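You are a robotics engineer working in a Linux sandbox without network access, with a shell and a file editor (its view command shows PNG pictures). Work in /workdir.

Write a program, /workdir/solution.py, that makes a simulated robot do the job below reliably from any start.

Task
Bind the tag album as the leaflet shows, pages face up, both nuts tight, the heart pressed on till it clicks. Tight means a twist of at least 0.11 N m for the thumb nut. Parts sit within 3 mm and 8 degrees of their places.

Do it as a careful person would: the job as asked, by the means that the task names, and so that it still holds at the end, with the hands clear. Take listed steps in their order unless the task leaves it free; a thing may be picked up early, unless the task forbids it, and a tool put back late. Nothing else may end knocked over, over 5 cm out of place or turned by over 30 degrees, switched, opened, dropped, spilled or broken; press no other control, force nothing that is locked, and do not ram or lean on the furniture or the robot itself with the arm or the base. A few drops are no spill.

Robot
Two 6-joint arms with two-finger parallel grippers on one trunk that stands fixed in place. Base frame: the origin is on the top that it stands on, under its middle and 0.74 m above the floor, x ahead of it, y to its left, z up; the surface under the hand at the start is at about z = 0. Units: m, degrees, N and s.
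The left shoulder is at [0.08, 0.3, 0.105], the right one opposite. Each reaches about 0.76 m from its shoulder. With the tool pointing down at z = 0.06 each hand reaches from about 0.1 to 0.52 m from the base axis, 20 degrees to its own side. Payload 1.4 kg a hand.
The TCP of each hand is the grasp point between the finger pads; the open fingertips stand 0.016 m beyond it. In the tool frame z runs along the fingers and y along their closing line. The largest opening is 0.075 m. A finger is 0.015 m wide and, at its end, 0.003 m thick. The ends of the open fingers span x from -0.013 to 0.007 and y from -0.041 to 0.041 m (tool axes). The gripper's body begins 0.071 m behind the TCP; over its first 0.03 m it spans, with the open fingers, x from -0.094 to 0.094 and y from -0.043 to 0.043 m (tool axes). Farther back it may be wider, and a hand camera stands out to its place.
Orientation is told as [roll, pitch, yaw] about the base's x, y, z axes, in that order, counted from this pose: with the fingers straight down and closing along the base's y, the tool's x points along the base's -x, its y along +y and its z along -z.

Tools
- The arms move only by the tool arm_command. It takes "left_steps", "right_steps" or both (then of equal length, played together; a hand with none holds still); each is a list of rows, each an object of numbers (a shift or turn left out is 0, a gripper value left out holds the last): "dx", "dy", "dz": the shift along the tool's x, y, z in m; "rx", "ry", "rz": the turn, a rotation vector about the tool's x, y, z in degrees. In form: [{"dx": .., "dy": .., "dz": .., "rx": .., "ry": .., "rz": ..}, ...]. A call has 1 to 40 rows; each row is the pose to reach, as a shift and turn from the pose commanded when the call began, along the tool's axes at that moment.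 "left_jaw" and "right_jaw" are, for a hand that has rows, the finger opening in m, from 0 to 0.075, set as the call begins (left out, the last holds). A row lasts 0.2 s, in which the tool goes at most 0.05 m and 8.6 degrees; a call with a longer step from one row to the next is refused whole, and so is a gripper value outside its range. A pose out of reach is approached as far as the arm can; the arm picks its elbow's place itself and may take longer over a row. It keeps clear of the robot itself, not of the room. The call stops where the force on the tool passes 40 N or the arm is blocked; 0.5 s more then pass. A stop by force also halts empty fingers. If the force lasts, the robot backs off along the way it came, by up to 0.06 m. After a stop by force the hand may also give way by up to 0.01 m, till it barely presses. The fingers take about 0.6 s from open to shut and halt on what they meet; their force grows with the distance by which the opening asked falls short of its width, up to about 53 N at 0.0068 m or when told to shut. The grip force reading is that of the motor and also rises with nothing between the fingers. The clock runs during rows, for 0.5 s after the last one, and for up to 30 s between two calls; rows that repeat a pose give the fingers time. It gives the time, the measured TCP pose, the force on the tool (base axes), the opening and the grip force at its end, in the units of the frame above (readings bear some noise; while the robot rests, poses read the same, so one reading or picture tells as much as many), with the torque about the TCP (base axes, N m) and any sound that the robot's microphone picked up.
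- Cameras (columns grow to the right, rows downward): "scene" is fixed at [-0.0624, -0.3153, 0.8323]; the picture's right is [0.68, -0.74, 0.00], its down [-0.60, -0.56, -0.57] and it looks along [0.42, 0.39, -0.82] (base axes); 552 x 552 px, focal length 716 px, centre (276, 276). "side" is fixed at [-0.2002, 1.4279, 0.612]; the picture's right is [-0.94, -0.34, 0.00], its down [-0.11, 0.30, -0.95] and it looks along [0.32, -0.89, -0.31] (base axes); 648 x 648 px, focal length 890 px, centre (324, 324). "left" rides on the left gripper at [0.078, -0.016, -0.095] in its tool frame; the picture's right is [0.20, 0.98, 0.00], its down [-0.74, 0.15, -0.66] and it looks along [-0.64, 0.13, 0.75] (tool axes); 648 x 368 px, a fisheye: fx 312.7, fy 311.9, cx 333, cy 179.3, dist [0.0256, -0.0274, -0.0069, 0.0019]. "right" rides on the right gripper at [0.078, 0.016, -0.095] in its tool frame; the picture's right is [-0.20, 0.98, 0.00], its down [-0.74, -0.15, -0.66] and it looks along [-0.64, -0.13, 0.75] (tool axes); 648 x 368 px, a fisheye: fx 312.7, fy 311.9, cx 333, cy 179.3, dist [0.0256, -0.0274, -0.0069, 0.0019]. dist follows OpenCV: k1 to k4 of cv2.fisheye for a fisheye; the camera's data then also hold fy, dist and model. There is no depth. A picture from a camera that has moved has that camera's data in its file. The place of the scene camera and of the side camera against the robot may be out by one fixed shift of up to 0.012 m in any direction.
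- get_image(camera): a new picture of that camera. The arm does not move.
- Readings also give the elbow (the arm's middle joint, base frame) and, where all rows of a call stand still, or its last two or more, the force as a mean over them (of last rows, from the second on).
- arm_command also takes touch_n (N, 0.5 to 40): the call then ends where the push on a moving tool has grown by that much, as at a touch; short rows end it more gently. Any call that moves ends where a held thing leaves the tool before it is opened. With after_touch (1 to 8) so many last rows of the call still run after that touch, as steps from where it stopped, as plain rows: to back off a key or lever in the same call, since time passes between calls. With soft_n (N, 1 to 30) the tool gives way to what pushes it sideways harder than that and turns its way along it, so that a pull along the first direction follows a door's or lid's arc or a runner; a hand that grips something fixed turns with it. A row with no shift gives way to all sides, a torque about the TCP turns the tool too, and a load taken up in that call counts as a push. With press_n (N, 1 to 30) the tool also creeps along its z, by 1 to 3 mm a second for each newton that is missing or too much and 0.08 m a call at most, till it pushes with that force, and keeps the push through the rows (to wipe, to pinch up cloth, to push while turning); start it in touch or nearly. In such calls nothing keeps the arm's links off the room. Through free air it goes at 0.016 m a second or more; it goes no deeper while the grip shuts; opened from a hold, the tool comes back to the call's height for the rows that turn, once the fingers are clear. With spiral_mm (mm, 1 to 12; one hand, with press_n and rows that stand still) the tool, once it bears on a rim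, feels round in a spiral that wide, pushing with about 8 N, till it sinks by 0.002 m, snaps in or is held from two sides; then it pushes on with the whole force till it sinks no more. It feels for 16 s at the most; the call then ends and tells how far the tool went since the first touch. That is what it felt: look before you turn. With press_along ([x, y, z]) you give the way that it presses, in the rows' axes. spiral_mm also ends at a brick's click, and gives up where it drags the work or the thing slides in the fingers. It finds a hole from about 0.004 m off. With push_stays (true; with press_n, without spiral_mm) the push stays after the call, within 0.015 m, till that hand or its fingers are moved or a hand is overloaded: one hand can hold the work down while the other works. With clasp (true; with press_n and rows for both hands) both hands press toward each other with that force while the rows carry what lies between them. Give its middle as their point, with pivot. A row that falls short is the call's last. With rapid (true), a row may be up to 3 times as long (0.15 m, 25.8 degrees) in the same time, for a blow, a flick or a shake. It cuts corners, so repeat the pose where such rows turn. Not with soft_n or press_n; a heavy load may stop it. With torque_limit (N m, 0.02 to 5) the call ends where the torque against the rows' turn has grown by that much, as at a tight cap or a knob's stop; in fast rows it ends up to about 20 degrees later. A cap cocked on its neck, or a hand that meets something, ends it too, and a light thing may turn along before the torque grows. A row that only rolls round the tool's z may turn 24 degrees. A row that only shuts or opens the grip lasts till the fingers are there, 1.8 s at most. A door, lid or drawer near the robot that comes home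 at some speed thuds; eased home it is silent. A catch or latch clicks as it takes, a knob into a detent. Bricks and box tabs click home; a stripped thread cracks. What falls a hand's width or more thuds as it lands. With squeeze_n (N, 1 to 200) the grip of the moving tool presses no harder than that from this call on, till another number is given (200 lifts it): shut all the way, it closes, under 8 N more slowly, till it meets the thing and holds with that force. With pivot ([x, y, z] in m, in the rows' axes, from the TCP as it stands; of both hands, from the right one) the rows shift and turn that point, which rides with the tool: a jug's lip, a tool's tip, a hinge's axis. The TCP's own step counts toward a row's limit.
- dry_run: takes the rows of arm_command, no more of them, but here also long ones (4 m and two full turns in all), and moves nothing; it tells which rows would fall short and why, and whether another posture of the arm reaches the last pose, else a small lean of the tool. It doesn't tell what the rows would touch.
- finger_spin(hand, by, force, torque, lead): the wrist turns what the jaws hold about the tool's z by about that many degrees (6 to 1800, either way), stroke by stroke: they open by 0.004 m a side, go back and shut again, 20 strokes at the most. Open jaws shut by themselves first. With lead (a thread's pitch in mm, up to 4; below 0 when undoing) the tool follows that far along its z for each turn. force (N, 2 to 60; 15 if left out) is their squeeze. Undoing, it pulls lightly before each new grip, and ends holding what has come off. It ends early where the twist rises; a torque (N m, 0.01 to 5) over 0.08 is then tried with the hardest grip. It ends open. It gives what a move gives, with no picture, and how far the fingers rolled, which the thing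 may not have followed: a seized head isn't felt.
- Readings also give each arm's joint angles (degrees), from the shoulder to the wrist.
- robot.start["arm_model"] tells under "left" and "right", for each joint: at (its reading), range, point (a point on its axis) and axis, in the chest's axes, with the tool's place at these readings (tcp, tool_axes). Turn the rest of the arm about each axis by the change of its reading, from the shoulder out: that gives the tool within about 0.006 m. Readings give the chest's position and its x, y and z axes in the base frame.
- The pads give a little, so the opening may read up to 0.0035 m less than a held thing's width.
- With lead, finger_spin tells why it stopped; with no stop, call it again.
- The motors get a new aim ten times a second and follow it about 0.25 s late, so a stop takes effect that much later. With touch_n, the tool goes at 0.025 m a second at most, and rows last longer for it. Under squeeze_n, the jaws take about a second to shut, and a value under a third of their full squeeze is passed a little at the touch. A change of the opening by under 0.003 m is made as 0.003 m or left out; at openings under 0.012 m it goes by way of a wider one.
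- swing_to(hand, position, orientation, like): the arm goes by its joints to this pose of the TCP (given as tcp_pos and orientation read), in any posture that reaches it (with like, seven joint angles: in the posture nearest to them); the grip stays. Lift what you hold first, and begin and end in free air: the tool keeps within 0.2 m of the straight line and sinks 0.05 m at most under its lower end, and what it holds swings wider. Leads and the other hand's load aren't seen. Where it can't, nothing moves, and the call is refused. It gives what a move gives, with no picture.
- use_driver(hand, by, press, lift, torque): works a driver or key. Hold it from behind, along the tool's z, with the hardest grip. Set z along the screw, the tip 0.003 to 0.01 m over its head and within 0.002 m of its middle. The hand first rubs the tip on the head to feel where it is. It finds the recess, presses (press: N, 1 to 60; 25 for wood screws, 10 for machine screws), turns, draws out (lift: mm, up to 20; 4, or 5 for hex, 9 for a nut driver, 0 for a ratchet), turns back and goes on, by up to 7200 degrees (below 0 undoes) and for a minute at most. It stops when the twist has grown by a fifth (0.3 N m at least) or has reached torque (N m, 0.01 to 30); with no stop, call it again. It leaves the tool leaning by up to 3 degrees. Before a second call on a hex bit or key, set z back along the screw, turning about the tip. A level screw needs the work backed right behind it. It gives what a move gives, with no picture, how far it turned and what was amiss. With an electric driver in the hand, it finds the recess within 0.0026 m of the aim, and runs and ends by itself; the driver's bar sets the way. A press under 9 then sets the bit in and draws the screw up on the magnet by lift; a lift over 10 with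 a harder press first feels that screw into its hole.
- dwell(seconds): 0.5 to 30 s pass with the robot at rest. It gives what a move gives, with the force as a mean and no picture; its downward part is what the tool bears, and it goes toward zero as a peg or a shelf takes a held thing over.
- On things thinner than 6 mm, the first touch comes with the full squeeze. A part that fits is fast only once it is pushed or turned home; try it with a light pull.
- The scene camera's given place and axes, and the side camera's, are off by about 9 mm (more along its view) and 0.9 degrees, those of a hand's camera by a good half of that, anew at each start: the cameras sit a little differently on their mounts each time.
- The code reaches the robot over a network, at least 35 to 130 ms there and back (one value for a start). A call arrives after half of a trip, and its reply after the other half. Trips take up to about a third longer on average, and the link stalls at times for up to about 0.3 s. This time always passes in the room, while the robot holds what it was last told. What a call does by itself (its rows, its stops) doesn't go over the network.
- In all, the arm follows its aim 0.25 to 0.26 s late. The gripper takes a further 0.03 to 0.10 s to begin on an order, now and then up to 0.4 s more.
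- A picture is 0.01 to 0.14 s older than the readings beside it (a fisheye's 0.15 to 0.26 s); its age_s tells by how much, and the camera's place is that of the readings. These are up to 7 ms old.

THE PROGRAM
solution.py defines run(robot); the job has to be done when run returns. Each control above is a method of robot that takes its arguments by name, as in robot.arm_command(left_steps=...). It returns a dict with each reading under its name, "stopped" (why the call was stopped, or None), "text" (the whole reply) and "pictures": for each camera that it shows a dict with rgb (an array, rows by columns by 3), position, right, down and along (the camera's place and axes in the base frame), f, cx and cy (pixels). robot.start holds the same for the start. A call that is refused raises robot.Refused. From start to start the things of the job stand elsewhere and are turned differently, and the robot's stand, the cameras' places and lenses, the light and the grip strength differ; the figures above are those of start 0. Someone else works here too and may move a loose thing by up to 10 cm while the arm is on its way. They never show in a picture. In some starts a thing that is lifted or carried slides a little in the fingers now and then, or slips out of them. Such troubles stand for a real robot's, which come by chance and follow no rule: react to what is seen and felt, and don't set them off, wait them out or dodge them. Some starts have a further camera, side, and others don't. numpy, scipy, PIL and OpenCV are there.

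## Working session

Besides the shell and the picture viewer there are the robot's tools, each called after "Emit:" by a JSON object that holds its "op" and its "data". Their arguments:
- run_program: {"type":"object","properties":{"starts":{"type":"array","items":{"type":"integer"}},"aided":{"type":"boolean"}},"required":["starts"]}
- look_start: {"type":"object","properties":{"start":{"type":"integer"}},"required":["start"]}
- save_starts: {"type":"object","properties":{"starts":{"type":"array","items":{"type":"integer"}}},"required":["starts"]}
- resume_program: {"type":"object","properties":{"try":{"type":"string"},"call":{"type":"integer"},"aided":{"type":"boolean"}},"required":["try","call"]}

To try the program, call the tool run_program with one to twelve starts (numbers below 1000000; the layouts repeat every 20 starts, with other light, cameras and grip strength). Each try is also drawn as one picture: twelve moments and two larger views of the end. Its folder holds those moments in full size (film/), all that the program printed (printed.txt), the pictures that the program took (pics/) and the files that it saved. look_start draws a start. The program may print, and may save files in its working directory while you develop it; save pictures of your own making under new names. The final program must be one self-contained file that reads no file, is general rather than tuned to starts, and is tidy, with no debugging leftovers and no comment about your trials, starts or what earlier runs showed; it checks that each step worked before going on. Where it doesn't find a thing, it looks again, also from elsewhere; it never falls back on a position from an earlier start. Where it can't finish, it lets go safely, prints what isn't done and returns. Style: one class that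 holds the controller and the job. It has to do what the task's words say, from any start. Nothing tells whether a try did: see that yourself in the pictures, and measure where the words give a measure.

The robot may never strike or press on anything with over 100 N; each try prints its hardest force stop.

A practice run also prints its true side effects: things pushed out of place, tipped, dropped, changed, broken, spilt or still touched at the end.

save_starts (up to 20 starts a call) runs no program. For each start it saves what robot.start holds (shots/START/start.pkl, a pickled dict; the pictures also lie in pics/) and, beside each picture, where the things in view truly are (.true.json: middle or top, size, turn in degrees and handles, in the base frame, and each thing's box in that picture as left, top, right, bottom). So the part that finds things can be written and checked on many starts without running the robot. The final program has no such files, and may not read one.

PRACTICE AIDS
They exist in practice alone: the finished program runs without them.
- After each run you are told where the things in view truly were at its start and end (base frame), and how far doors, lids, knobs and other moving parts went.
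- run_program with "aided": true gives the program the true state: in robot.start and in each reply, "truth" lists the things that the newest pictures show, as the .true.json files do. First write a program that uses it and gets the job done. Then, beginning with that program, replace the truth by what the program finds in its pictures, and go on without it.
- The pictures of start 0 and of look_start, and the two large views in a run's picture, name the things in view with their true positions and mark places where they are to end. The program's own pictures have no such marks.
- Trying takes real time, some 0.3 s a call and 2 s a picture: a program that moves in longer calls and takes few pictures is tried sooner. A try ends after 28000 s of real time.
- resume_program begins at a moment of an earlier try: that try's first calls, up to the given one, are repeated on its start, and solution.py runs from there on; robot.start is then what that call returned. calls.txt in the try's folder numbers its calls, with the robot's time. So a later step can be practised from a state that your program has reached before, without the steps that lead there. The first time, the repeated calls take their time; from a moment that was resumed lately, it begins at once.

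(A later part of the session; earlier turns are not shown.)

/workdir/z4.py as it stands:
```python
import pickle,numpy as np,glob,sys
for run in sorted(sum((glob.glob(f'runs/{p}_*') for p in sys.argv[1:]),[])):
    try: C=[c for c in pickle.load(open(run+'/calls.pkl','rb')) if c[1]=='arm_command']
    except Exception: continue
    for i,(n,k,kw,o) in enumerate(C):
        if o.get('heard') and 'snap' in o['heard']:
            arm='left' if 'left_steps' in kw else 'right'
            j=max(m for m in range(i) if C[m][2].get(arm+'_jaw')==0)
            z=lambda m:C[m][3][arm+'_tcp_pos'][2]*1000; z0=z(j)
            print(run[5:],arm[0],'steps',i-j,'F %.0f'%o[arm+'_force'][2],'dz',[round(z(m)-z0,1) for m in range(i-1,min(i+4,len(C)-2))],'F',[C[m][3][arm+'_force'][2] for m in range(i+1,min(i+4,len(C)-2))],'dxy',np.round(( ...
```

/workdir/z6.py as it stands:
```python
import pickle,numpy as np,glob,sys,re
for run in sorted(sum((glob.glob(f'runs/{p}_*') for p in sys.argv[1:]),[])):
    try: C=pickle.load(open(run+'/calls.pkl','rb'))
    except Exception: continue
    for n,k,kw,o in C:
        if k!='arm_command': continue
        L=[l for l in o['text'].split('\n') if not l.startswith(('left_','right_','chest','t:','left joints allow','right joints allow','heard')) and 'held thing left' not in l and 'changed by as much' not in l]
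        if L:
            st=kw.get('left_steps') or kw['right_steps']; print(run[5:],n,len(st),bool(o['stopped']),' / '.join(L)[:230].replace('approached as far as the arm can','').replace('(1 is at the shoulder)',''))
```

Emit:
{"op": "run_program", "data": {"starts": [76,77,78,79,80,81,82,83,84,85,86,87]}}

```text
start 76: the program ran to its end; ended at 1575 s after 639 calls; force stops 0; side effects: none; picture: runs/060_start76/film.png
truly, at the start (base frame, m): spine strip middle [0.257, -0.045, 0.021], turned 0.0 degrees; album page middle [0.327, 0.27, 0.022], turned -90.0 degrees; spine strip middle [0.257, -0.091, 0.021], turned 0.0 degrees; album page middle [0.227, 0.27, 0.022], turned -90.0 degrees; spine strip middle [0.257, -0.137, 0.021], turned 0.0 degrees; album page middle [0.422, 0.27, 0.022], turned -90.0 degrees; spine strip middle [0.257, -0.183, 0.021], turned 0.0 degrees; album front cover middle [0.417, -0.125, 0.023], turned -90.0 degrees; thumb nut middle [0.343, 0.125, 0.017], turned 48.0 degrees; thumb nut middle [0.462, 0.009, 0.017], turned 92.0 degrees; heart brad middle [0.423, 0.116, 0.018], turned -5.0 degrees; folded teal t-shirt middle [0.282, -0.334, 0.03], turned -89.0 degrees; folded teal t-shirt middle [0.288, -0.329, 0.01], turned -91.0 degrees; yellow t-shirt middle [0.314, 0.483, 0.037], its own corners (two of the hem, then the upper outer ends) [[0.328, 0.434, 0.005], [0.268, 0.452, 0.006], [0.227, 0.481, 0.005], [0.327, 0.518, 0.006]], the middle of its top edge [0.268, 0.465, 0.051], 18% lying open; t-shirt basket middle [0.302, 0.48, 0.033], turned 0.0 degrees; album kit board middle [0.322, 0.07, 0.01], turned -90.0 degrees
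truly, at the end (base frame, m): spine strip middle [0.306, 0.07, 0.015], turned -91.0 degrees; album page middle [0.286, 0.07, 0.021], turned -90.0 degrees; spine strip middle [0.306, 0.07, 0.022], turned -90.0 degrees; album page middle [0.287, 0.07, 0.028], turned -90.0 degrees; spine strip middle [0.305, 0.07, 0.029], turned -90.0 degrees; album page middle [0.287, 0.07, 0.035], turned -90.0 degrees; spine strip middle [0.305, 0.07, 0.036], turned 89.0 degrees; album front cover middle [0.286, 0.07, 0.043], turned -90.0 degrees; thumb nut middle [0.306, 0.11, 0.047], turned -39.0 degrees; thumb nut middle [0.306, 0.03, 0.047], turned 113.0 degrees; heart brad middle [0.278, 0.039, 0.049], turned -92.0 degrees; folded teal t-shirt middle [0.282, -0.334, 0.03], turned -89.0 degrees; yellow t-shirt middle [0.314, 0.483, 0.037], its own corners (two of the hem, then the upper outer ends) [[0.328, 0.434, 0.005], [0.268, 0.452, 0.006], [0.227, 0.481, 0.005], [0.327, 0.518, 0.006]], the middle of its top edge [0.268, 0.465, 0.051], 18% lying open; folded teal t-shirt middle [0.288, -0.329, 0.01], turned -91.0 degrees; t-shirt basket middle [0.302, 0.48, 0.033], turned 0.0 degrees; album back cover middle [0.287, 0.07, 0.029], turned -91.0 degrees
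Setback: the spine strip does not come to rest over its place [236].
Setback: the spine strip is not where it was seen [248].
The album is bound.
cpu 94.407607491 t 1575.2

start 77: the program ran to its end; ended at 1339 s after 535 calls; force stops 0; side effects: none; picture: runs/060_start77/film.png
truly, at the start (base frame, m): spine strip middle [0.207, -0.095, 0.021], turned 0.0 degrees; album page middle [0.277, 0.22, 0.022], turned -90.0 degrees; spine strip middle [0.207, -0.141, 0.021], turned 0.0 degrees; album page middle [0.177, 0.22, 0.022], turned -90.0 degrees; spine strip middle [0.207, -0.187, 0.021], turned 0.0 degrees; album page middle [0.372, 0.22, 0.022], turned -90.0 degrees; spine strip middle [0.207, -0.233, 0.021], turned 0.0 degrees; album front cover middle [0.367, -0.175, 0.023], turned -90.0 degrees; thumb nut middle [0.274, 0.124, 0.017], turned 45.0 degrees; thumb nut middle [0.384, 0.071, 0.017], turned -171.0 degrees; heart brad middle [0.297, -0.179, 0.018], turned -84.0 degrees; yellow t-shirt middle [0.264, 0.433, 0.037], its own corners (two of the hem, then the upper outer ends) [[0.278, 0.384, 0.005], [0.218, 0.402, 0.006], [0.177, 0.431, 0.005], [0.277, 0.468, 0.006]], the middle of its top edge [0.218, 0.415, 0.051], 18% lying open; folded teal t-shirt middle [0.232, -0.384, 0.03], turned -89.0 degrees; folded teal t-shirt middle [0.238, -0.379, 0.01], turned -91.0 degrees; t-shirt basket middle [0.252, 0.43, 0.033], turned 0.0 degrees; album leaflet middle [0.543, 0.033, 0.133], turned -91.0 degrees
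truly, at the end (base frame, m): spine strip middle [0.256, 0.02, 0.015], turned 90.0 degrees; album page middle [0.237, 0.02, 0.021], turned -91.0 degrees; spine strip middle [0.256, 0.021, 0.022], turned 89.0 degrees; album page middle [0.237, 0.021, 0.028], turned -91.0 degrees; spine strip middle [0.255, 0.021, 0.029], turned 90.0 degrees; album page middle [0.237, 0.021, 0.035], turned -91.0 degrees; spine strip middle [0.256, 0.02, 0.036], turned 89.0 degrees; album front cover middle [0.237, 0.02, 0.043], turned -91.0 degrees; thumb nut middle [0.256, -0.02, 0.047], turned 51.0 degrees; thumb nut middle [0.256, 0.06, 0.047], turned 177.0 degrees; heart brad middle [0.228, -0.01, 0.049], turned -91.0 degrees; yellow t-shirt middle [0.264, 0.433, 0.037], its own corners (two of the hem, then the upper outer ends) [[0.278, 0.384, 0.005], [0.218, 0.402, 0.006], [0.177, 0.431, 0.005], [0.277, 0.468, 0.006]], the middle of its top edge [0.218, 0.415, 0.051], 18% lying open; folded teal t-shirt middle [0.232, -0.384, 0.03], turned -89.0 degrees; t-shirt basket middle [0.252, 0.43, 0.033], turned 0.0 degrees; folded teal t-shirt middle [0.238, -0.379, 0.01], turned -91.0 degrees; album back cover middle [0.237, 0.02, 0.029], turned -90.0 degrees
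The album is bound.
cpu 69.261512035 t 1338.5

start 78: the program ran to its end; ended at 1353 s after 551 calls; force stops 0; side effects: none; picture: runs/060_start78/film.png
truly, at the start (base frame, m): spine strip middle [0.257, -0.095, 0.021], turned 0.0 degrees; album page middle [0.327, 0.22, 0.022], turned -90.0 degrees; spine strip middle [0.257, -0.141, 0.021], turned 0.0 degrees; album page middle [0.227, 0.22, 0.022], turned -90.0 degrees; spine strip middle [0.257, -0.187, 0.021], turned 0.0 degrees; album page middle [0.422, 0.22, 0.022], turned -90.0 degrees; spine strip middle [0.257, -0.233, 0.021], turned 0.0 degrees; album front cover middle [0.417, -0.175, 0.023], turned -90.0 degrees; thumb nut middle [0.384, 0.045, 0.017], turned -135.0 degrees; thumb nut middle [0.45, -0.021, 0.017], turned 137.0 degrees; heart brad middle [0.331, 0.129, 0.018], turned -146.0 degrees; folded teal t-shirt middle [0.282, -0.384, 0.03], turned -89.0 degrees; yellow t-shirt middle [0.314, 0.433, 0.037], its own corners (two of the hem, then the upper outer ends) [[0.328, 0.384, 0.005], [0.268, 0.402, 0.006], [0.227, 0.431, 0.005], [0.327, 0.468, 0.006]], the middle of its top edge [0.268, 0.415, 0.051], 18% lying open; folded teal t-shirt middle [0.288, -0.379, 0.01], turned -91.0 degrees; t-shirt basket middle [0.302, 0.43, 0.033], turned 0.0 degrees; album kit board middle [0.322, 0.02, 0.01], turned -90.0 degrees
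truly, at the end (base frame, m): spine strip middle [0.306, 0.02, 0.015], turned 89.0 degrees; album page middle [0.287, 0.02, 0.021], turned -91.0 degrees; spine strip middle [0.306, 0.021, 0.022], turned 89.0 degrees; album page middle [0.287, 0.021, 0.028], turned -91.0 degrees; spine strip middle [0.306, 0.021, 0.029], turned 89.0 degrees; album page middle [0.286, 0.02, 0.035], turned -90.0 degrees; spine strip middle [0.305, 0.02, 0.036], turned 89.0 degrees; album front cover middle [0.287, 0.021, 0.043], turned -91.0 degrees; thumb nut middle [0.306, 0.06, 0.047], turned -123.0 degrees; thumb nut middle [0.306, -0.02, 0.047], turned -20.0 degrees; heart brad middle [0.278, -0.01, 0.049], turned -91.0 degrees; folded teal t-shirt middle [0.282, -0.384, 0.03], turned -89.0 degrees; yellow t-shirt middle [0.314, 0.433, 0.037], its own corners (two of the hem, then the upper outer ends) [[0.328, 0.384, 0.005], [0.268, 0.402, 0.006], [0.227, 0.431, 0.005], [0.327, 0.468, 0.006]], the middle of its top edge [0.268, 0.415, 0.051], 18% lying open; folded teal t-shirt middle [0.288, -0.379, 0.01], turned -91.0 degrees; t-shirt basket middle [0.302, 0.43, 0.033], turned 0.0 degrees; album back cover middle [0.287, 0.02, 0.029], turned -90.0 degrees
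The album is bound.
cpu 72.192512523 t 1353.4

start 79: the program ran to its end; ended at 1361 s after 565 calls; force stops 0; side effects: none; picture: runs/060_start79/film.png
truly, at the start (base frame, m): spine strip middle [0.257, 0.055, 0.021], turned 0.0 degrees; album page middle [0.327, 0.37, 0.022], turned -90.0 degrees; spine strip middle [0.257, 0.009, 0.021], turned 0.0 degrees; album page middle [0.227, 0.37, 0.022], turned -90.0 degrees; spine strip middle [0.257, -0.037, 0.021], turned 0.0 degrees; album page middle [0.422, 0.37, 0.022], turned -90.0 degrees; spine strip middle [0.257, -0.083, 0.021], turned 0.0 degrees; album front cover middle [0.417, -0.025, 0.023], turned -90.0 degrees; thumb nut middle [0.422, 0.07, 0.017], turned -108.0 degrees; thumb nut middle [0.318, 0.252, 0.017], turned -173.0 degrees; heart brad middle [0.343, 0.113, 0.018], turned 123.0 degrees; folded teal t-shirt middle [0.282, -0.234, 0.03], turned -89.0 degrees; folded teal t-shirt middle [0.288, -0.229, 0.01], turned -91.0 degrees; album kit board middle [0.322, 0.17, 0.01], turned -90.0 degrees; album back cover middle [0.287, 0.17, 0.029], turned -90.0 degrees; album leaflet middle [0.593, 0.098, 0.133], turned -89.0 degrees
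truly, at the end (base frame, m): spine strip middle [0.306, 0.17, 0.015], turned -90.0 degrees; album page middle [0.287, 0.171, 0.021], turned -90.0 degrees; spine strip middle [0.307, 0.17, 0.022], turned -90.0 degrees; album page middle [0.287, 0.17, 0.028], turned -90.0 degrees; spine strip middle [0.306, 0.17, 0.029], turned -90.0 degrees; album page middle [0.287, 0.17, 0.035], turned -90.0 degrees; spine strip middle [0.306, 0.171, 0.036], turned -90.0 degrees; album front cover middle [0.287, 0.171, 0.043], turned -90.0 degrees; thumb nut middle [0.306, 0.21, 0.047], turned -86.0 degrees; thumb nut middle [0.306, 0.13, 0.047], turned 10.0 degrees; heart brad middle [0.279, 0.14, 0.049], turned -91.0 degrees; folded teal t-shirt middle [0.282, -0.234, 0.03], turned -89.0 degrees; folded teal t-shirt middle [0.288, -0.229, 0.01], turned -91.0 degrees; yellow t-shirt middle [0.314, 0.583, 0.037], its own corners (two of the hem, then the upper outer ends) [[0.328, 0.534, 0.005], [0.268, 0.552, 0.006], [0.227, 0.581, 0.005], [0.327, 0.618, 0.006]], the middle of its top edge [0.268, 0.565, 0.051], 18% lying open; t-shirt basket middle [0.302, 0.58, 0.033], turned 0.0 degrees; album back cover middle [0.287, 0.17, 0.029], turned -90.0 degrees
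Setback: the left arm was stopped: stopped in row 13 (left hand): the held thing left the tool; the commanded 
The album is bound.
cpu 77.981287331 t 1360.5

start 80: the program ran to its end; ended at 1470 s after 598 calls; force stops 0; side effects: none; picture: runs/060_start80/film.png
truly, at the start (base frame, m): spine strip middle [0.307, -0.045, 0.021], turned 0.0 degrees; album page middle [0.377, 0.27, 0.022], turned -90.0 degrees; spine strip middle [0.307, -0.091, 0.021], turned 0.0 degrees; album page middle [0.277, 0.27, 0.022], turned -90.0 degrees; spine strip middle [0.307, -0.137, 0.021], turned 0.0 degrees; album page middle [0.472, 0.27, 0.022], turned -90.0 degrees; spine strip middle [0.307, -0.183, 0.021], turned 0.0 degrees; album front cover middle [0.467, -0.125, 0.023], turned -90.0 degrees; thumb nut middle [0.415, -0.004, 0.017], turned -146.0 degrees; thumb nut middle [0.505, 0.083, 0.017], turned 89.0 degrees; heart brad middle [0.417, 0.07, 0.018], turned 41.0 degrees; folded teal t-shirt middle [0.332, -0.334, 0.03], turned -89.0 degrees; folded teal t-shirt middle [0.338, -0.329, 0.01], turned -91.0 degrees; yellow t-shirt middle [0.364, 0.483, 0.037], its own corners (two of the hem, then the upper outer ends) [[0.378, 0.434, 0.005], [0.318, 0.452, 0.006], [0.277, 0.481, 0.005], [0.377, 0.518, 0.006]], the middle of its top edge [0.318, 0.465, 0.051], 18% lying open; t-shirt basket middle [0.352, 0.48, 0.033], turned 0.0 degrees; album kit board middle [0.372, 0.07, 0.01], turned -90.0 degrees
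truly, at the end (base frame, m): spine strip middle [0.356, 0.07, 0.015], turned -91.0 degrees; album page middle [0.337, 0.069, 0.021], turned -91.0 degrees; spine strip middle [0.356, 0.07, 0.022], turned -91.0 degrees; album page middle [0.337, 0.069, 0.028], turned -91.0 degrees; spine strip middle [0.356, 0.069, 0.029], turned 89.0 degrees; album page middle [0.337, 0.069, 0.035], turned -91.0 degrees; spine strip middle [0.356, 0.069, 0.036], turned 89.0 degrees; album front cover middle [0.337, 0.07, 0.043], turned -91.0 degrees; thumb nut middle [0.356, 0.11, 0.047], turned -113.0 degrees; thumb nut middle [0.356, 0.03, 0.047], turned -112.0 degrees; heart brad middle [0.329, 0.039, 0.049], turned -92.0 degrees; folded teal t-shirt middle [0.332, -0.334, 0.03], turned -89.0 degrees; folded teal t-shirt middle [0.338, -0.329, 0.01], turned -91.0 degrees; yellow t-shirt middle [0.364, 0.483, 0.037], its own corners (two of the hem, then the upper outer ends) [[0.378, 0.434, 0.005], [0.318, 0.452, 0.006], [0.277, 0.481, 0.005], [0.377, 0.518, 0.006]], the middle of its top edge [0.318, 0.465, 0.051], 18% lying open; t-shirt basket middle [0.352, 0.48, 0.033], turned 0.0 degrees; album back cover middle [0.337, 0.07, 0.029], turned -90.0 degrees
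Setback: the thumb nut is not where it was seen [237].
The album is bound.
cpu 105.914814215 t 1469.5

start 81: the program ran to its end; ended at 1247 s after 514 calls; force stops 0; side effects: none; picture: runs/060_start81/film.png
truly, at the start (base frame, m): spine strip middle [0.257, 0.005, 0.021], turned 0.0 degrees; album page middle [0.327, 0.32, 0.022], turned -90.0 degrees; spine strip middle [0.257, -0.041, 0.021], turned 0.0 degrees; album page middle [0.227, 0.32, 0.022], turned -90.0 degrees; spine strip middle [0.257, -0.087, 0.021], turned 0.0 degrees; album page middle [0.422, 0.32, 0.022], turned -90.0 degrees; spine strip middle [0.257, -0.133, 0.021], turned 0.0 degrees; album front cover middle [0.417, -0.075, 0.023], turned -90.0 degrees; thumb nut middle [0.349, 0.005, 0.017], turned -72.0 degrees; thumb nut middle [0.432, 0.22, 0.017], turned -85.0 degrees; heart brad middle [0.363, 0.215, 0.018], turned 8.0 degrees; folded teal t-shirt middle [0.282, -0.284, 0.03], turned -89.0 degrees; folded teal t-shirt middle [0.288, -0.279, 0.01], turned -91.0 degrees; album kit board middle [0.322, 0.12, 0.01], turned -90.0 degrees; album back cover middle [0.287, 0.12, 0.029], turned -90.0 degrees; album leaflet middle [0.595, 0.162, 0.133], turned -90.0 degrees
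truly, at the end (base frame, m): spine strip middle [0.306, 0.12, 0.015], turned -91.0 degrees; album page middle [0.287, 0.119, 0.021], turned -91.0 degrees; spine strip middle [0.306, 0.119, 0.022], turned -90.0 degrees; album page middle [0.287, 0.119, 0.028], turned -90.0 degrees; spine strip middle [0.305, 0.12, 0.029], turned -90.0 degrees; album page middle [0.286, 0.119, 0.035], turned -90.0 degrees; spine strip middle [0.306, 0.119, 0.036], turned -90.0 degrees; album front cover middle [0.287, 0.119, 0.043], turned -91.0 degrees; thumb nut middle [0.306, 0.16, 0.047], turned -26.0 degrees; thumb nut middle [0.306, 0.08, 0.047], turned -85.0 degrees; heart brad middle [0.278, 0.088, 0.049], turned -92.0 degrees; folded teal t-shirt middle [0.282, -0.284, 0.03], turned -89.0 degrees; folded teal t-shirt middle [0.288, -0.279, 0.01], turned -91.0 degrees; yellow t-shirt middle [0.314, 0.533, 0.037], its own corners (two of the hem, then the upper outer ends) [[0.328, 0.484, 0.005], [0.268, 0.502, 0.006], [0.227, 0.531, 0.005], [0.327, 0.568, 0.006]], the middle of its top edge [0.268, 0.515, 0.051], 18% lying open; t-shirt basket middle [0.302, 0.53, 0.033], turned 0.0 degrees; album back cover middle [0.287, 0.12, 0.029], turned -90.0 degrees
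The album is bound.
cpu 69.324873564 t 1247.4

start 82: the program ran to its end; ended at 1313 s after 553 calls; force stops 0; side effects: none; picture: runs/060_start82/film.png
truly, at the start (base frame, m): spine strip middle [0.207, 0.055, 0.021], turned 0.0 degrees; album page middle [0.277, 0.37, 0.022], turned -90.0 degrees; spine strip middle [0.207, 0.009, 0.021], turned 0.0 degrees; album page middle [0.177, 0.37, 0.022], turned -90.0 degrees; spine strip middle [0.207, -0.037, 0.021], turned 0.0 degrees; album page middle [0.372, 0.37, 0.022], turned -90.0 degrees; spine strip middle [0.207, -0.083, 0.021], turned 0.0 degrees; album front cover middle [0.367, -0.025, 0.023], turned -90.0 degrees; thumb nut middle [0.303, 0.108, 0.017], turned 170.0 degrees; thumb nut middle [0.37, 0.224, 0.017], turned 163.0 degrees; heart brad middle [0.376, 0.106, 0.018], turned 38.0 degrees; folded teal t-shirt middle [0.232, -0.234, 0.03], turned -89.0 degrees; folded teal t-shirt middle [0.238, -0.229, 0.01], turned -91.0 degrees; album kit board middle [0.272, 0.17, 0.01], turned -90.0 degrees; album leaflet middle [0.545, 0.135, 0.133], turned -88.0 degrees; album back cover middle [0.237, 0.17, 0.029], turned -90.0 degrees
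truly, at the end (base frame, m): album page middle [0.236, 0.169, 0.021], turned -90.0 degrees; spine strip middle [0.256, 0.17, 0.022], turned -90.0 degrees; album page middle [0.237, 0.17, 0.028], turned -90.0 degrees; spine strip middle [0.255, 0.17, 0.029], turned -90.0 degrees; album page middle [0.236, 0.17, 0.035], turned -90.0 degrees; spine strip middle [0.255, 0.17, 0.036], turned -90.0 degrees; album front cover middle [0.236, 0.169, 0.043], turned -90.0 degrees; thumb nut middle [0.256, 0.209, 0.047], turned -165.0 degrees; thumb nut middle [0.256, 0.129, 0.047], turned 158.0 degrees; heart brad middle [0.228, 0.138, 0.049], turned -91.0 degrees; folded teal t-shirt middle [0.232, -0.234, 0.03], turned -89.0 degrees; folded teal t-shirt middle [0.238, -0.229, 0.01], turned -91.0 degrees; yellow t-shirt middle [0.264, 0.583, 0.037], its own corners (two of the hem, then the upper outer ends) [[0.278, 0.534, 0.005], [0.218, 0.552, 0.006], [0.177, 0.581, 0.005], [0.277, 0.618, 0.006]], the middle of its top edge [0.218, 0.565, 0.051], 18% lying open; t-shirt basket middle [0.252, 0.58, 0.033], turned 0.0 degrees; album back cover middle [0.237, 0.169, 0.029], turned -90.0 degrees; album kit board middle [0.272, 0.17, 0.01], turned -90.0 degrees
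The album is bound.
cpu 77.306573043 t 1312.8

start 83: the program ran to its end; ended at 1407 s after 591 calls; force stops 0; side effects: none; picture: runs/060_start83/film.png
truly, at the start (base frame, m): spine strip middle [0.257, -0.045, 0.021], turned 0.0 degrees; album page middle [0.327, 0.27, 0.022], turned -90.0 degrees; spine strip middle [0.257, -0.091, 0.021], turned 0.0 degrees; album page middle [0.227, 0.27, 0.022], turned -90.0 degrees; spine strip middle [0.257, -0.137, 0.021], turned 0.0 degrees; album page middle [0.422, 0.27, 0.022], turned -90.0 degrees; spine strip middle [0.257, -0.183, 0.021], turned 0.0 degrees; album front cover middle [0.417, -0.125, 0.023], turned -90.0 degrees; thumb nut middle [0.38, 0.162, 0.017], turned -80.0 degrees; thumb nut middle [0.341, -0.091, 0.017], turned 103.0 degrees; heart brad middle [0.46, 0.146, 0.018], turned -24.0 degrees; folded teal t-shirt middle [0.282, -0.334, 0.03], turned -89.0 degrees; folded teal t-shirt middle [0.288, -0.329, 0.01], turned -91.0 degrees; yellow t-shirt middle [0.314, 0.483, 0.037], its own corners (two of the hem, then the upper outer ends) [[0.328, 0.434, 0.005], [0.268, 0.452, 0.006], [0.227, 0.481, 0.005], [0.327, 0.518, 0.006]], the middle of its top edge [0.268, 0.465, 0.051], 18% lying open; t-shirt basket middle [0.302, 0.48, 0.033], turned 0.0 degrees; album kit board middle [0.322, 0.07, 0.01], turned -90.0 degrees
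truly, at the end (base frame, m): spine strip middle [0.306, 0.069, 0.015], turned -91.0 degrees; album page middle [0.287, 0.071, 0.021], turned -91.0 degrees; spine strip middle [0.306, 0.07, 0.022], turned -90.0 degrees; album page middle [0.287, 0.07, 0.028], turned -91.0 degrees; spine strip middle [0.306, 0.07, 0.029], turned 90.0 degrees; album page middle [0.287, 0.07, 0.035], turned -90.0 degrees; spine strip middle [0.306, 0.069, 0.036], turned 90.0 degrees; album front cover middle [0.287, 0.071, 0.043], turned -91.0 degrees; thumb nut middle [0.306, 0.11, 0.047], turned -71.0 degrees; thumb nut middle [0.306, 0.03, 0.047], turned 111.0 degrees; heart brad middle [0.278, 0.04, 0.049], turned -92.0 degrees; folded teal t-shirt middle [0.282, -0.334, 0.03], turned -89.0 degrees; yellow t-shirt middle [0.314, 0.483, 0.037], its own corners (two of the hem, then the upper outer ends) [[0.328, 0.434, 0.005], [0.268, 0.452, 0.006], [0.227, 0.481, 0.005], [0.327, 0.518, 0.006]], the middle of its top edge [0.268, 0.465, 0.051], 18% lying open; folded teal t-shirt middle [0.288, -0.329, 0.01], turned -91.0 degrees; t-shirt basket middle [0.302, 0.48, 0.033], turned 0.0 degrees; album back cover middle [0.287, 0.07, 0.029], turned -90.0 degrees
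The album is bound.
cpu 74.92575459 t 1407.4

start 84: the program ran to its end; ended at 1502 s after 650 calls; force stops 0; side effects: none; picture: runs/060_start84/film.png
truly, at the start (base frame, m): spine strip middle [0.207, 0.005, 0.021], turned 0.0 degrees; album page middle [0.277, 0.32, 0.022], turned -90.0 degrees; spine strip middle [0.207, -0.041, 0.021], turned 0.0 degrees; album page middle [0.177, 0.32, 0.022], turned -90.0 degrees; spine strip middle [0.207, -0.087, 0.021], turned 0.0 degrees; album page middle [0.372, 0.32, 0.022], turned -90.0 degrees; spine strip middle [0.207, -0.133, 0.021], turned 0.0 degrees; album front cover middle [0.367, -0.075, 0.023], turned -90.0 degrees; thumb nut middle [0.336, 0.147, 0.017], turned 89.0 degrees; thumb nut middle [0.311, 0.101, 0.017], turned 81.0 degrees; heart brad middle [0.409, 0.044, 0.018], turned 2.0 degrees; folded teal t-shirt middle [0.232, -0.284, 0.03], turned -89.0 degrees; folded teal t-shirt middle [0.238, -0.279, 0.01], turned -91.0 degrees; album leaflet middle [0.549, 0.112, 0.133], turned -89.0 degrees; album kit board middle [0.272, 0.12, 0.01], turned -90.0 degrees; album back cover middle [0.237, 0.12, 0.029], turned -90.0 degrees
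truly, at the end (base frame, m): spine strip middle [0.257, 0.12, 0.015], turned -90.0 degrees; album page middle [0.238, 0.121, 0.021], turned -90.0 degrees; spine strip middle [0.257, 0.121, 0.022], turned -90.0 degrees; album page middle [0.238, 0.121, 0.028], turned -90.0 degrees; spine strip middle [0.257, 0.121, 0.029], turned -90.0 degrees; album page middle [0.238, 0.121, 0.035], turned -90.0 degrees; spine strip middle [0.257, 0.12, 0.036], turned 90.0 degrees; album front cover middle [0.238, 0.12, 0.043], turned -90.0 degrees; thumb nut middle [0.257, 0.08, 0.047], turned 63.0 degrees; thumb nut middle [0.257, 0.16, 0.047], turned 127.0 degrees; heart brad middle [0.23, 0.089, 0.049], turned -91.0 degrees; folded teal t-shirt middle [0.232, -0.284, 0.03], turned -89.0 degrees; folded teal t-shirt middle [0.238, -0.279, 0.01], turned -91.0 degrees; yellow t-shirt middle [0.264, 0.533, 0.037], its own corners (two of the hem, then the upper outer ends) [[0.278, 0.484, 0.005], [0.218, 0.502, 0.006], [0.177, 0.531, 0.005], [0.277, 0.568, 0.006]], the middle of its top edge [0.218, 0.515, 0.051], 18% lying open; t-shirt basket middle [0.252, 0.53, 0.033], turned 0.0 degrees; album back cover middle [0.238, 0.12, 0.029], turned -90.0 degrees
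Setback: the left arm was stopped: stopped in row 14 (left hand): the held thing left the tool; the commanded 
SHOVE 59 green page
Setback: the green page is out of reach [66].
PRESS 628 heart (np.float64(0.3235341983163153), np.float64(4.2039391111688715))
The album is bound.
cpu 119.026032253 t 1501.7

start 85: the program ran to its end; ended at 1551 s after 759 calls; force stops 0; side effects: none; picture: runs/060_start85/film.png
truly, at the start (base frame, m): spine strip middle [0.207, 0.005, 0.021], turned 0.0 degrees; album page middle [0.277, 0.32, 0.022], turned -90.0 degrees; spine strip middle [0.207, -0.041, 0.021], turned 0.0 degrees; album page middle [0.177, 0.32, 0.022], turned -90.0 degrees; spine strip middle [0.207, -0.087, 0.021], turned 0.0 degrees; album page middle [0.372, 0.32, 0.022], turned -90.0 degrees; spine strip middle [0.207, -0.133, 0.021], turned 0.0 degrees; album front cover middle [0.367, -0.075, 0.023], turned -90.0 degrees; thumb nut middle [0.389, 0.024, 0.017], turned 120.0 degrees; thumb nut middle [0.405, 0.214, 0.017], turned 19.0 degrees; heart brad middle [0.299, -0.012, 0.018], turned 43.0 degrees; folded teal t-shirt middle [0.232, -0.284, 0.03], turned -89.0 degrees; folded teal t-shirt middle [0.238, -0.279, 0.01], turned -91.0 degrees; album leaflet middle [0.542, 0.12, 0.133], turned -90.0 degrees; album kit board middle [0.272, 0.12, 0.01], turned -90.0 degrees; album back cover middle [0.237, 0.12, 0.029], turned -90.0 degrees
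truly, at the end (base frame, m): spine strip middle [0.255, 0.12, 0.015], turned 90.0 degrees; album page middle [0.237, 0.12, 0.021], turned -90.0 degrees; spine strip middle [0.256, 0.12, 0.022], turned 90.0 degrees; album page middle [0.237, 0.12, 0.028], turned -90.0 degrees; spine strip middle [0.255, 0.121, 0.029], turned 89.0 degrees; album page middle [0.237, 0.12, 0.035], turned -90.0 degrees; spine strip middle [0.255, 0.12, 0.036], turned 90.0 degrees; album front cover middle [0.236, 0.12, 0.043], turned -90.0 degrees; thumb nut middle [0.256, 0.08, 0.047], turned 146.0 degrees; thumb nut middle [0.256, 0.16, 0.047], turned 24.0 degrees; heart brad middle [0.228, 0.089, 0.049], turned -91.0 degrees; folded teal t-shirt middle [0.232, -0.284, 0.03], turned -89.0 degrees; folded teal t-shirt middle [0.238, -0.279, 0.01], turned -91.0 degrees; yellow t-shirt middle [0.264, 0.533, 0.037], its own corners (two of the hem, then the upper outer ends) [[0.278, 0.484, 0.005], [0.218, 0.502, 0.006], [0.177, 0.531, 0.005], [0.277, 0.568, 0.006]], the middle of its top edge [0.218, 0.515, 0.051], 18% lying open; t-shirt basket middle [0.252, 0.53, 0.033], turned 0.0 degrees; album back cover middle [0.237, 0.12, 0.029], turned -90.0 degrees
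Setback: the left arm was stopped: stopped in row 11 (left hand): the held thing left the tool; the commanded 
Setback: the left arm was stopped: stopped in row 19 (left hand): the held thing left the tool; the commanded 
Setback: the right arm was stopped: stopped in row 11 (right hand): the held thing left the tool; the commande
Setback: the left arm was stopped: stopped in row 7 (left hand): the held thing left the tool; the commanded p
The album is bound.
cpu 140.484021133 t 1551.3

start 86: the program ran to its end; ended at 1473 s after 598 calls; force stops 0; side effects: none; picture: runs/060_start86/film.png
truly, at the start (base frame, m): spine strip middle [0.307, -0.145, 0.021], turned 0.0 degrees; album page middle [0.377, 0.17, 0.022], turned -90.0 degrees; spine strip middle [0.307, -0.191, 0.021], turned 0.0 degrees; album page middle [0.277, 0.17, 0.022], turned -90.0 degrees; spine strip middle [0.307, -0.237, 0.021], turned 0.0 degrees; album page middle [0.472, 0.17, 0.022], turned -90.0 degrees; spine strip middle [0.307, -0.283, 0.021], turned 0.0 degrees; album front cover middle [0.467, -0.225, 0.023], turned -90.0 degrees; thumb nut middle [0.367, 0.062, 0.017], turned 151.0 degrees; thumb nut middle [0.502, -0.091, 0.017], turned 30.0 degrees; heart brad middle [0.493, -0.045, 0.018], turned 126.0 degrees; yellow t-shirt middle [0.364, 0.383, 0.037], its own corners (two of the hem, then the upper outer ends) [[0.378, 0.334, 0.005], [0.318, 0.352, 0.006], [0.277, 0.381, 0.005], [0.377, 0.418, 0.006]], the middle of its top edge [0.318, 0.365, 0.051], 18% lying open; t-shirt basket middle [0.352, 0.38, 0.033], turned 0.0 degrees; folded teal t-shirt middle [0.332, -0.434, 0.03], turned -89.0 degrees; folded teal t-shirt middle [0.338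, -0.429, 0.01], turned -91.0 degrees; album kit board middle [0.372, -0.03, 0.01], turned -90.0 degrees
truly, at the end (base frame, m): spine strip middle [0.356, -0.03, 0.015], turned 90.0 degrees; album page middle [0.337, -0.03, 0.021], turned -90.0 degrees; spine strip middle [0.356, -0.03, 0.022], turned 90.0 degrees; album page middle [0.338, -0.029, 0.028], turned -90.0 degrees; spine strip middle [0.357, -0.03, 0.029], turned 90.0 degrees; album page middle [0.337, -0.03, 0.035], turned -90.0 degrees; spine strip middle [0.356, -0.03, 0.036], turned 90.0 degrees; album front cover middle [0.337, -0.03, 0.043], turned -90.0 degrees; thumb nut middle [0.356, 0.01, 0.047], turned 155.0 degrees; thumb nut middle [0.356, -0.07, 0.047], turned 86.0 degrees; heart brad middle [0.329, -0.061, 0.049], turned -89.0 degrees; folded teal t-shirt middle [0.332, -0.434, 0.03], turned -89.0 degrees; yellow t-shirt middle [0.364, 0.383, 0.037], its own corners (two of the hem, then the upper outer ends) [[0.378, 0.334, 0.005], [0.318, 0.352, 0.006], [0.277, 0.381, 0.005], [0.377, 0.418, 0.006]], the middle of its top edge [0.318, 0.365, 0.051], 18% lying open; t-shirt basket middle [0.352, 0.38, 0.033], turned 0.0 degrees; folded teal t-shirt middle [0.338, -0.429, 0.01], turned -91.0 degrees; red tape gun middle [0.161, 0.67, 0.029], turned 0.0 degrees
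Setback: the left arm was stopped: stopped in row 6 (left hand): the held thing left the tool; the commanded p
The album is bound.
cpu 85.956360746 t 1472.8

start 87: the program ran to its end; ended at 1688 s after 691 calls; force stops 0; side effects: none; picture: runs/060_start87/film.png
truly, at the start (base frame, m): spine strip middle [0.307, -0.095, 0.021], turned 0.0 degrees; album page middle [0.377, 0.22, 0.022], turned -90.0 degrees; spine strip middle [0.307, -0.141, 0.021], turned 0.0 degrees; album page middle [0.277, 0.22, 0.022], turned -90.0 degrees; spine strip middle [0.307, -0.187, 0.021], turned 0.0 degrees; album page middle [0.472, 0.22, 0.022], turned -90.0 degrees; spine strip middle [0.307, -0.233, 0.021], turned 0.0 degrees; album front cover middle [0.467, -0.175, 0.023], turned -90.0 degrees; thumb nut middle [0.506, 0.001, 0.017], turned -163.0 degrees; thumb nut middle [0.5, 0.092, 0.017], turned -81.0 degrees; heart brad middle [0.407, -0.073, 0.018], turned 151.0 degrees; folded teal t-shirt middle [0.332, -0.384, 0.03], turned -89.0 degrees; folded teal t-shirt middle [0.338, -0.379, 0.01], turned -91.0 degrees; yellow t-shirt middle [0.364, 0.433, 0.037], its own corners (two of the hem, then the upper outer ends) [[0.378, 0.384, 0.005], [0.318, 0.402, 0.006], [0.277, 0.431, 0.005], [0.377, 0.468, 0.006]], the middle of its top edge [0.318, 0.415, 0.051], 18% lying open; t-shirt basket middle [0.352, 0.43, 0.033], turned 0.0 degrees; album kit board middle [0.372, 0.02, 0.01], turned -90.0 degrees
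truly, at the end (base frame, m): spine strip middle [0.356, 0.02, 0.015], turned -90.0 degrees; album page middle [0.337, 0.02, 0.021], turned -90.0 degrees; spine strip middle [0.356, 0.021, 0.022], turned 90.0 degrees; album page middle [0.337, 0.02, 0.028], turned -90.0 degrees; spine strip middle [0.356, 0.02, 0.029], turned 89.0 degrees; album page middle [0.337, 0.02, 0.035], turned -90.0 degrees; spine strip middle [0.356, 0.02, 0.036], turned 89.0 degrees; album front cover middle [0.337, 0.021, 0.043], turned -91.0 degrees; thumb nut middle [0.356, -0.02, 0.047], turned -125.0 degrees; thumb nut middle [0.356, 0.06, 0.047], turned 78.0 degrees; heart brad middle [0.328, -0.01, 0.049], turned -90.0 degrees; folded teal t-shirt middle [0.332, -0.384, 0.03], turned -89.0 degrees; yellow t-shirt middle [0.364, 0.433, 0.037], its own corners (two of the hem, then the upper outer ends) [[0.378, 0.384, 0.005], [0.318, 0.402, 0.006], [0.277, 0.431, 0.005], [0.377, 0.468, 0.006]], the middle of its top edge [0.318, 0.415, 0.051], 18% lying open; folded teal t-shirt middle [0.338, -0.379, 0.01], turned -91.0 degrees; t-shirt basket middle [0.352, 0.43, 0.033], turned 0.0 degrees; album back cover middle [0.337, 0.02, 0.029], turned -90.0 degrees
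The album is bound.
cpu 89.838122578 t 1688.2
```

```bash
cd /workdir && python z6.py 060 | cut -c1-260 | head -60; python z4.py 060
```

```text
060_start76 l steps 8 F 10 dz [-2.6, -5.1, -4.0, -4.1] F [1.5, 0.0] dxy [-0.2 -0.4] -1.0
060_start77 r steps 9 F 15 dz [-1.7, -2.7, -1.7, -4.9] F [1.7, 0.8] dxy [ 0.6 -1. ] -14.2
060_start78 r steps 12 F 16 dz [-2.9, -3.6, -2.1, -4.1] F [1.6, 0.9] dxy [ 0.  -0.1] -4.5
060_start79 l steps 8 F 18 dz [-1.4, -2.3, -1.3, -0.7] F [2.4, -0.1] dxy [0.6 0.4] -27.0
060_start80 l steps 11 F 16 dz [-2.1, -3.3, -1.2, -1.5] F [-0.2, 0.1] dxy [1.8 0.9] -28.3
060_start81 l steps 9 F 16 dz [-2.3, -3.3, -2.6, -3.4] F [2.9, 1.4] dxy [-0.1  0.1] 2.2
060_start82 l steps 6 F 14 dz [-1.2, -2.7, -1.9, -4.2] F [5.0, 4.8] dxy [1.1 0.5] -25.0
060_start83 l steps 9 F 14 dz [-1.9, -2.9, -1.9, -1.4] F [2.3, 0.3] dxy [0.9 0.5] -29.4
060_start84 l steps 12 F 17 dz [-22.1, -23.0, -21.0, 16.2] F [0.5, 0.6] dxy [ 1.  -1.4] 3.3
060_start85 r steps 14 F 15 dz [-2.5, -3.4, -1.4, -2.6] F [0.9, -0.1] dxy [ 0.9 -0.3] -17.6
060_start86 r steps 11 F 15 dz [-2.7, -3.6, -2.3, -2.4] F [2.6, 0.9] dxy [0.6 0. ] -16.1
060_start87 r steps 12 F 15 dz [-2.8, -3.7, -1.9, -3.7] F [1.7, 0.0] dxy [ 1.4 -0.8] -28.2
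```

```bash
cd /workdir && cat runs/060_start85/printed.txt | head -30; ls runs/060_start85; grep -n -i "setback\|SHOVE\|PRESS\|UPRIGHT\|LAY" runs/060_start85/debug.txt | head -40
```

```text
Setback: the left arm was stopped: stopped in row 11 (left hand): the held thing left the tool; the commanded 
Setback: the left arm was stopped: stopped in row 19 (left hand): the held thing left the tool; the commanded 
Setback: the right arm was stopped: stopped in row 11 (right hand): the held thing left the tool; the commande
Setback: the left arm was stopped: stopped in row 7 (left hand): the held thing left the tool; the commanded p
The album is bound.
cpu 140.484021133 t 1551.3
calls.pkl
calls.txt
debug.txt
film
film.png
log.pkl
pics
printed.txt
solution.py
state.pkl
15:LAYBY 271 blue page [  5. 200.   8.] 0.0
24:Setback: the left arm was stopped: stopped in row 11 (left hand): the held thing left the tool; the commanded pose is now the measured one [344].
31:Setback: the left arm was stopped: stopped in row 19 (left hand): the held thing left the tool; the commanded pose is now the measured one [385].
39:Setback: the right arm was stopped: stopped in row 11 (right hand): the held thing left the tool; the commanded pose is now the measured one [435].
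47:Setback: the left arm was stopped: stopped in row 7 (left hand): the held thing left the tool; the commanded pose is now the measured one [474].
```

```bash
cd /workdir && ls shots | head -50 | tr '\n' ' '; ls shots/3/pics 2>/dev/null || ls shots/3; cat runs/060_start84/debug.txt | tail -40 | cut -c1-200
```

```text
0 1 10 11 12 13 14 15 16 17 18 19 2 3 4 5 6 7 8 9 000_left.json
000_left.png
000_left.true.json
000_right.json
000_right.png
000_right.true.json
000_scene.json
000_scene.png
000_scene.true.json
000_side.json
000_side.png
000_side.true.json
  search 55 green page (array([ 2.39, 52.08, 20.47]), 3, 46, 'rest', 0)
SHOVE 59 green page
  after 66
Setback: the green page is out of reach [66].
  search 68 green page (array([15.04, 64.35,  5.  ]), 4, 8, 'rest', 0)
TAKE 70 green page left 72 [-0.2 35.1 16.2] [-90.  12.   0.] ()
== spine strip call 97 t 280
TAKE 99 spine strip left 32 [ 0.   0.  14.5] [-90.   0.   0.] ()
  dips 2
== blue page call 127 t 351
TAKE 203 blue page left 72 [  0.  -43.7  14.5] [-90.  24.   0.] ()
LAYBY 210 blue page [-95. 200.   8.] 89.99999999999999
TAKE 220 blue page left 72 [  0.  -40.9  14.9] [-90.  12.   0.] ()
== spine strip call 240 t 458
TAKE 242 spine strip left 32 [ 0.   0.  14.5] [-90.   0.   0.] ()
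== pink page call 262 t 511
TAKE 264 pink page left 72 [ 0.  0. 15.] [-90.   0.   0.] ()
== spine strip call 286 t 566
TAKE 288 spine strip left 32 [ 0.   2.9 17.4] [90. 12.  0.] ()
  dips 2
== front cover call 312 t 629
TAKE 315 front cover right 72 [-0.  -2.9 15.8] [ 90. -12.   0.] ()
  dips 4
== thumb nut call 351 t 728
  search 354 thumb nut (array([ 39.68, -20.34,   0.  ]), 0, 0, 'rest', 0)
TAKE 359 thumb nut left 36 [-0.  0. 20.] [-150.    0.    0.] ()
  stroke 465 left 31 z 32.2 free 0.06 [0.16 0.29 0.15]
  stroke 474 left 31 z 31.3 free 0.06 [0.18 0.34 0.32]
== thumb nut call 476 t 1043
  search 478 thumb nut (array([65.11, 26.57,  0.  ]), 0, 0, 'rest', 0)
TAKE 487 thumb nut left 36 [ 0.  0. 20.] [-90.   0.   0.] ()
  stroke 591 left 31 z 31.4 free 0.05 [0.16 0.28 0.24]
== heart call 593 t 1334
  search 595 heart (array([137.47, -77.34,   5.3 ]), 92, 0, 'rest', 0)
TAKE 597 heart left 43 [-1.1  0.  18.5] [180.  26.   0.] ()
PRESS 628 heart (np.float64(0.3235341983163153), np.float64(4.2039391111688715))
   [645 arm_command] None | left joints allow a turn about the tool's z of: [170.0, -70.0] / heard: snap
  after (np.float64(0.2945598907154812), np.float64(2.3600175384377984))
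The album is bound.
cpu 119.026032253 t 1501.7
```

```bash
cd /workdir && cat src/a_geometry.py src/b_kit.py
```

```text
"""Binds the tag album.

Lengths are in mm. Poses are 4 x 4 matrices in the kit board's frame, whose
origin is the middle of its top, unless a name says otherwise. Every picture of
a hand camera is matched with a drawn model of the kit. That tells where the
hand truly is, where the parts lie and how a held part sits in the fingers.
"""
from itertools import groupby, islice, product
from types import SimpleNamespace as Record

import cv2
import numpy as np
from numpy.linalg import inv, norm
from scipy.optimize import linprog
from scipy.spatial.transform import Rotation

# ------------------------------------------------------------------ geometry

DOWN = np.diag([-1., 1., -1., 1.])  # the tool with its fingers straight down


def twist(step):
    """The pose that has this shift and rotation vector."""
    pose = np.eye(4)
    pose[:3, :3] = cv2.Rodrigues(np.array(step[3:], float))[0]
    pose[:3, 3] = step[:3]
    return pose


def untwist(pose):
    return np.r_[pose[:3, 3], Rotation.from_matrix(pose[:3, :3]).as_rotvec()]


def frame(x=0., y=0., z=0., yaw=0., pitch=0., roll=0.):
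    pose = np.eye(4)
    pose[:3, :3] = Rotation.from_euler('ZYX', [yaw, pitch, roll], degrees=True).as_matrix()
    pose[:3, 3] = x, y, z
    return pose


def apply(pose, points):
    return np.asarray(points) @ pose[:3, :3].T + pose[:3, 3]


def nudge(pose, step):
    """The pose shifted and turned about its own origin, along the outer axes."""
    moved = twist(step) @ pose
    moved[:3, 3] = pose[:3, 3] + step[:3]
    return moved


def gap(pose, goal):
    """The step that nudges the pose to the goal."""
    return np.r_[goal[:3, 3] - pose[:3, 3], untwist(goal @ inv(pose))[3:]]


def raised(pose, height):
    return frame(z=height) @ pose


def heading(pose):
    return np.degrees(np.arctan2(pose[1, 0], pose[0, 0]))


def tilt(pose):
    return np.degrees(np.arccos(np.clip(abs(pose[2, 2]), 0, 1)))


def sigma(shift, rise, lean, turn):
    """Uncertainty of a pose: sideways and up in mm, in tilt and in heading in degrees."""
    return np.r_[shift, shift, rise, np.radians([lean, lean, turn])]


# ------------------------------------------------------------------- the kit

GREY, DESK, WOOD, KRAFT = (175, 177, 173), (190, 165, 120), (180, 140, 100), (165, 128, 88)
CREAM, WHITE, DARK, BRASS = (228, 228, 218), (222, 225, 228), (45, 42, 42), (150, 112, 28)
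ROSE, NAVY, LEAF, RED = (165, 65, 95), (58, 72, 122), (70, 128, 92), (165, 50, 65)
PAGES = dict(  # colour and tags, in the leaflet's order
    green=((80, 148, 102), (('heart', ROSE), ('disc', NAVY), ('card', LEAF))),
    blue=((75, 118, 185), (('heart', LEAF), ('disc', ROSE), ('card', NAVY))),
    pink=((232, 165, 188), (('card', NAVY), ('heart', LEAF), ('disc', ROSE))))
NEST = frame(-35)
SEAT = 8.  # height of the rails and bars on which the flat parts wait
STRIP_SEATS = [frame(-65, -115 - 46 * k, SEAT, 90) for k in range(4)]
SHEET_SEATS = [frame(x, y, SEAT) for x, y in ((5, 200), (-95, 200), (100, 200), (95, -195))]
SHEET, STRIP, COVER_LABEL = 3., 4., 5.8  # thicknesses
POSTS = np.array([[19., 40., 0.], [19., -40., 0.]])
POST_TOP = 37.2
LEDGE = 30.  # where the thread ends on the posts; holes that are off centre catch there
STACK_TOP = 30.5  # where the nuts bear on the front cover
SLOT = (-8.5, -30.9)
NUT_HEIGHT, COLLAR, NUT_FACE = 12., 7.5, 9.05  # and the radii of its foot and of its top
HEART_HEIGHT, PEG = 9., 5.
HEART_REST = frame(z=5.3, pitch=26)  # a loose heart leans on its peg and its lobes


def line(start, end, count):
    return np.linspace(start, end, count, endpoint=False)


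def arc(x, y, radius, start, end, count):
    angle = np.radians(line(start, end, count))
    return np.c_[x + radius * np.cos(angle), y + radius * np.sin(angle)]


def lift(outline, z):
    return np.c_[outline, np.full(len(outline), z)]


def put(outline, x, y, yaw=0):
    return apply(frame(x, y, 0, yaw), lift(outline, 0))[:, :2]


def disc(radius, count=16):
    return arc(0, 0, radius, 0, 360, count)


def box(length, width, corner=0, step=3.2):
    sides = []
    for k, (a, b) in enumerate([(length / 2, width / 2), (width / 2, length / 2)] * 2):
        side = line((a, corner - b), (a, b - corner), max(2, round(2 * (b - corner) / step)))
        if corner:
            side = np.vstack([side, arc(a - corner, b - corner, corner, 0, 90, 3)])
        sides.append(put(side, 0, 0, 90 * k))
    return np.vstack(sides)


def heart(x, y, radius, tip):
    """Two round lobes at (x, +-y), and their tangents to a tip on the -x side."""
    start = -np.degrees(np.arcsin(y / radius))
    end = 360 + np.degrees(np.arctan2(-y, -tip - x) - np.arccos(radius / np.hypot(x + tip, y)))
    half = np.vstack([arc(x, y, radius, start, end, 11), np.linspace(arc(x, y, radius, end, end, 1)[0], (-tip, 0), 8)])
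    return np.vstack([half, half[-2:0:-1] * [1, -1]])


def prism(outline, low, high, colour, marks=(), weight=.7, shade=.62, shiny=False):
    """An upright prism with flat marks on its top. The weight says how far its edges are trusted."""
    return Record(outline=outline, low=low, high=high, colour=np.array(colour, float),
                  marks=marks, weight=weight, shade=shade, shiny=shiny)


def corners(shape):
    return np.vstack([lift(block.outline, z) for block in shape for z in (block.low, block.high)])


def laid(shape, pose):
    """This pose shifted so that the shape touches the ground, with its middle over the origin."""
    points = apply(pose, corners(shape))
    return frame(*-(points.min(0) + points.max(0))[:2] / 2, -points[:, 2].min()) @ pose


def holes(x):
    return [(put(disc(3.5), x, y), DARK) for y in POSTS[:, 1]]


def sheet_shape(colour, label_height, marks, pierced=True):
    return [prism(box(56, 112, 3), 0, SHEET, colour, holes(POSTS[0, 0]) if pierced else (), .5),
            prism(put(box(33, 100), -8.5, 0), SHEET, SHEET + label_height, CREAM, marks)]


def tag_marks(tags):
    outlines = dict(disc=disc(13.55, 28), card=box(24.1, 28.15, 5.8), heart=heart(5, 7.27, 7.53, 12.6))
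    return [(put(outlines[kind], -8.45, y, yaw), colour)
            for (kind, colour), y, yaw in zip(tags, (32, 0, -32), (-6, 1, 8))]


def board_shape():
    return [prism(box(300, 560, step=8), -11, 0, GREY, weight=.5)]


def fittings_shape():
    rails = [put(box(7.8, 170), x, -184) for x in (-33, -97)]
    bars = [put(box(39.3, 10), seat[0, 3] - 2, seat[1, 3] + y) for seat, y in product(SHEET_SEATS, (24, -24))]
    socket = prism(put(box(20.5, 24), 90, 0), 0, 8.4, WOOD, [(put(box(6.2, 9.6), 90, 0), DARK)], .5)
    return [prism(outline, 0, SEAT, WOOD, weight=.5) for outline in rails + bars] + [socket]


def nest_shape():
    ends = [put(box(73.1, 7.8), 0, y) for y in (60.55, -60.55)]
    sides = [put(box(7.8, 22.5), x, y) for x, y in product((32.65, -32.65), (45.4, -45.4))]
    return [prism(wall, 0, 5.8, WOOD, weight=.5) for wall in ends + sides]


def posts_shape():
    """In short lengths, so that the parts on them are drawn in between."""
    levels = np.linspace(SHEET, POST_TOP - 1.8, 12)
    lengths = [(2.92, low, high) for low, high in zip(levels, levels[1:])] + [(2.35, POST_TOP - .5, POST_TOP - .2)]
    return [prism(put(disc(radius, 20), x, y), low, high, BRASS, shade=.9)
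            for (x, y, _), (radius, low, high) in product(POSTS, lengths)]


def strip_shape():
    return [prism(box(16.15, 112, 3), 0, STRIP, WHITE, holes(0))]


def nut_shape():
    """A collar that widens to the knurled wheel, and its flat top."""
    face, bore = np.multiply(BRASS, .8), [(disc(3.07), DARK)]
    return [prism(disc(COLLAR, 28), 0, .6, face, bore, 1.2, 1.25, True),
            prism(disc(8.1, 28), .6, 1.8, BRASS, weight=.4, shade=.95, shiny=True),
            prism(disc(9.1, 28), 1.8, 3, BRASS, weight=.4, shade=.95, shiny=True),
            prism(disc(10.05, 28), 3, NUT_HEIGHT - .6, BRASS, weight=1, shade=.95, shiny=True),
            prism(disc(NUT_FACE, 28), NUT_HEIGHT - .6, NUT_HEIGHT, face, bore, 1.2, 1.25, True)]


def heart_shape():
    return [prism(box(4, 7), -PEG, 0, np.multiply(RED, .6), weight=0),
            prism(heart(4.9, 6.94, 7.23, 12), 0, HEART_HEIGHT, RED, weight=1, shiny=True)]
```

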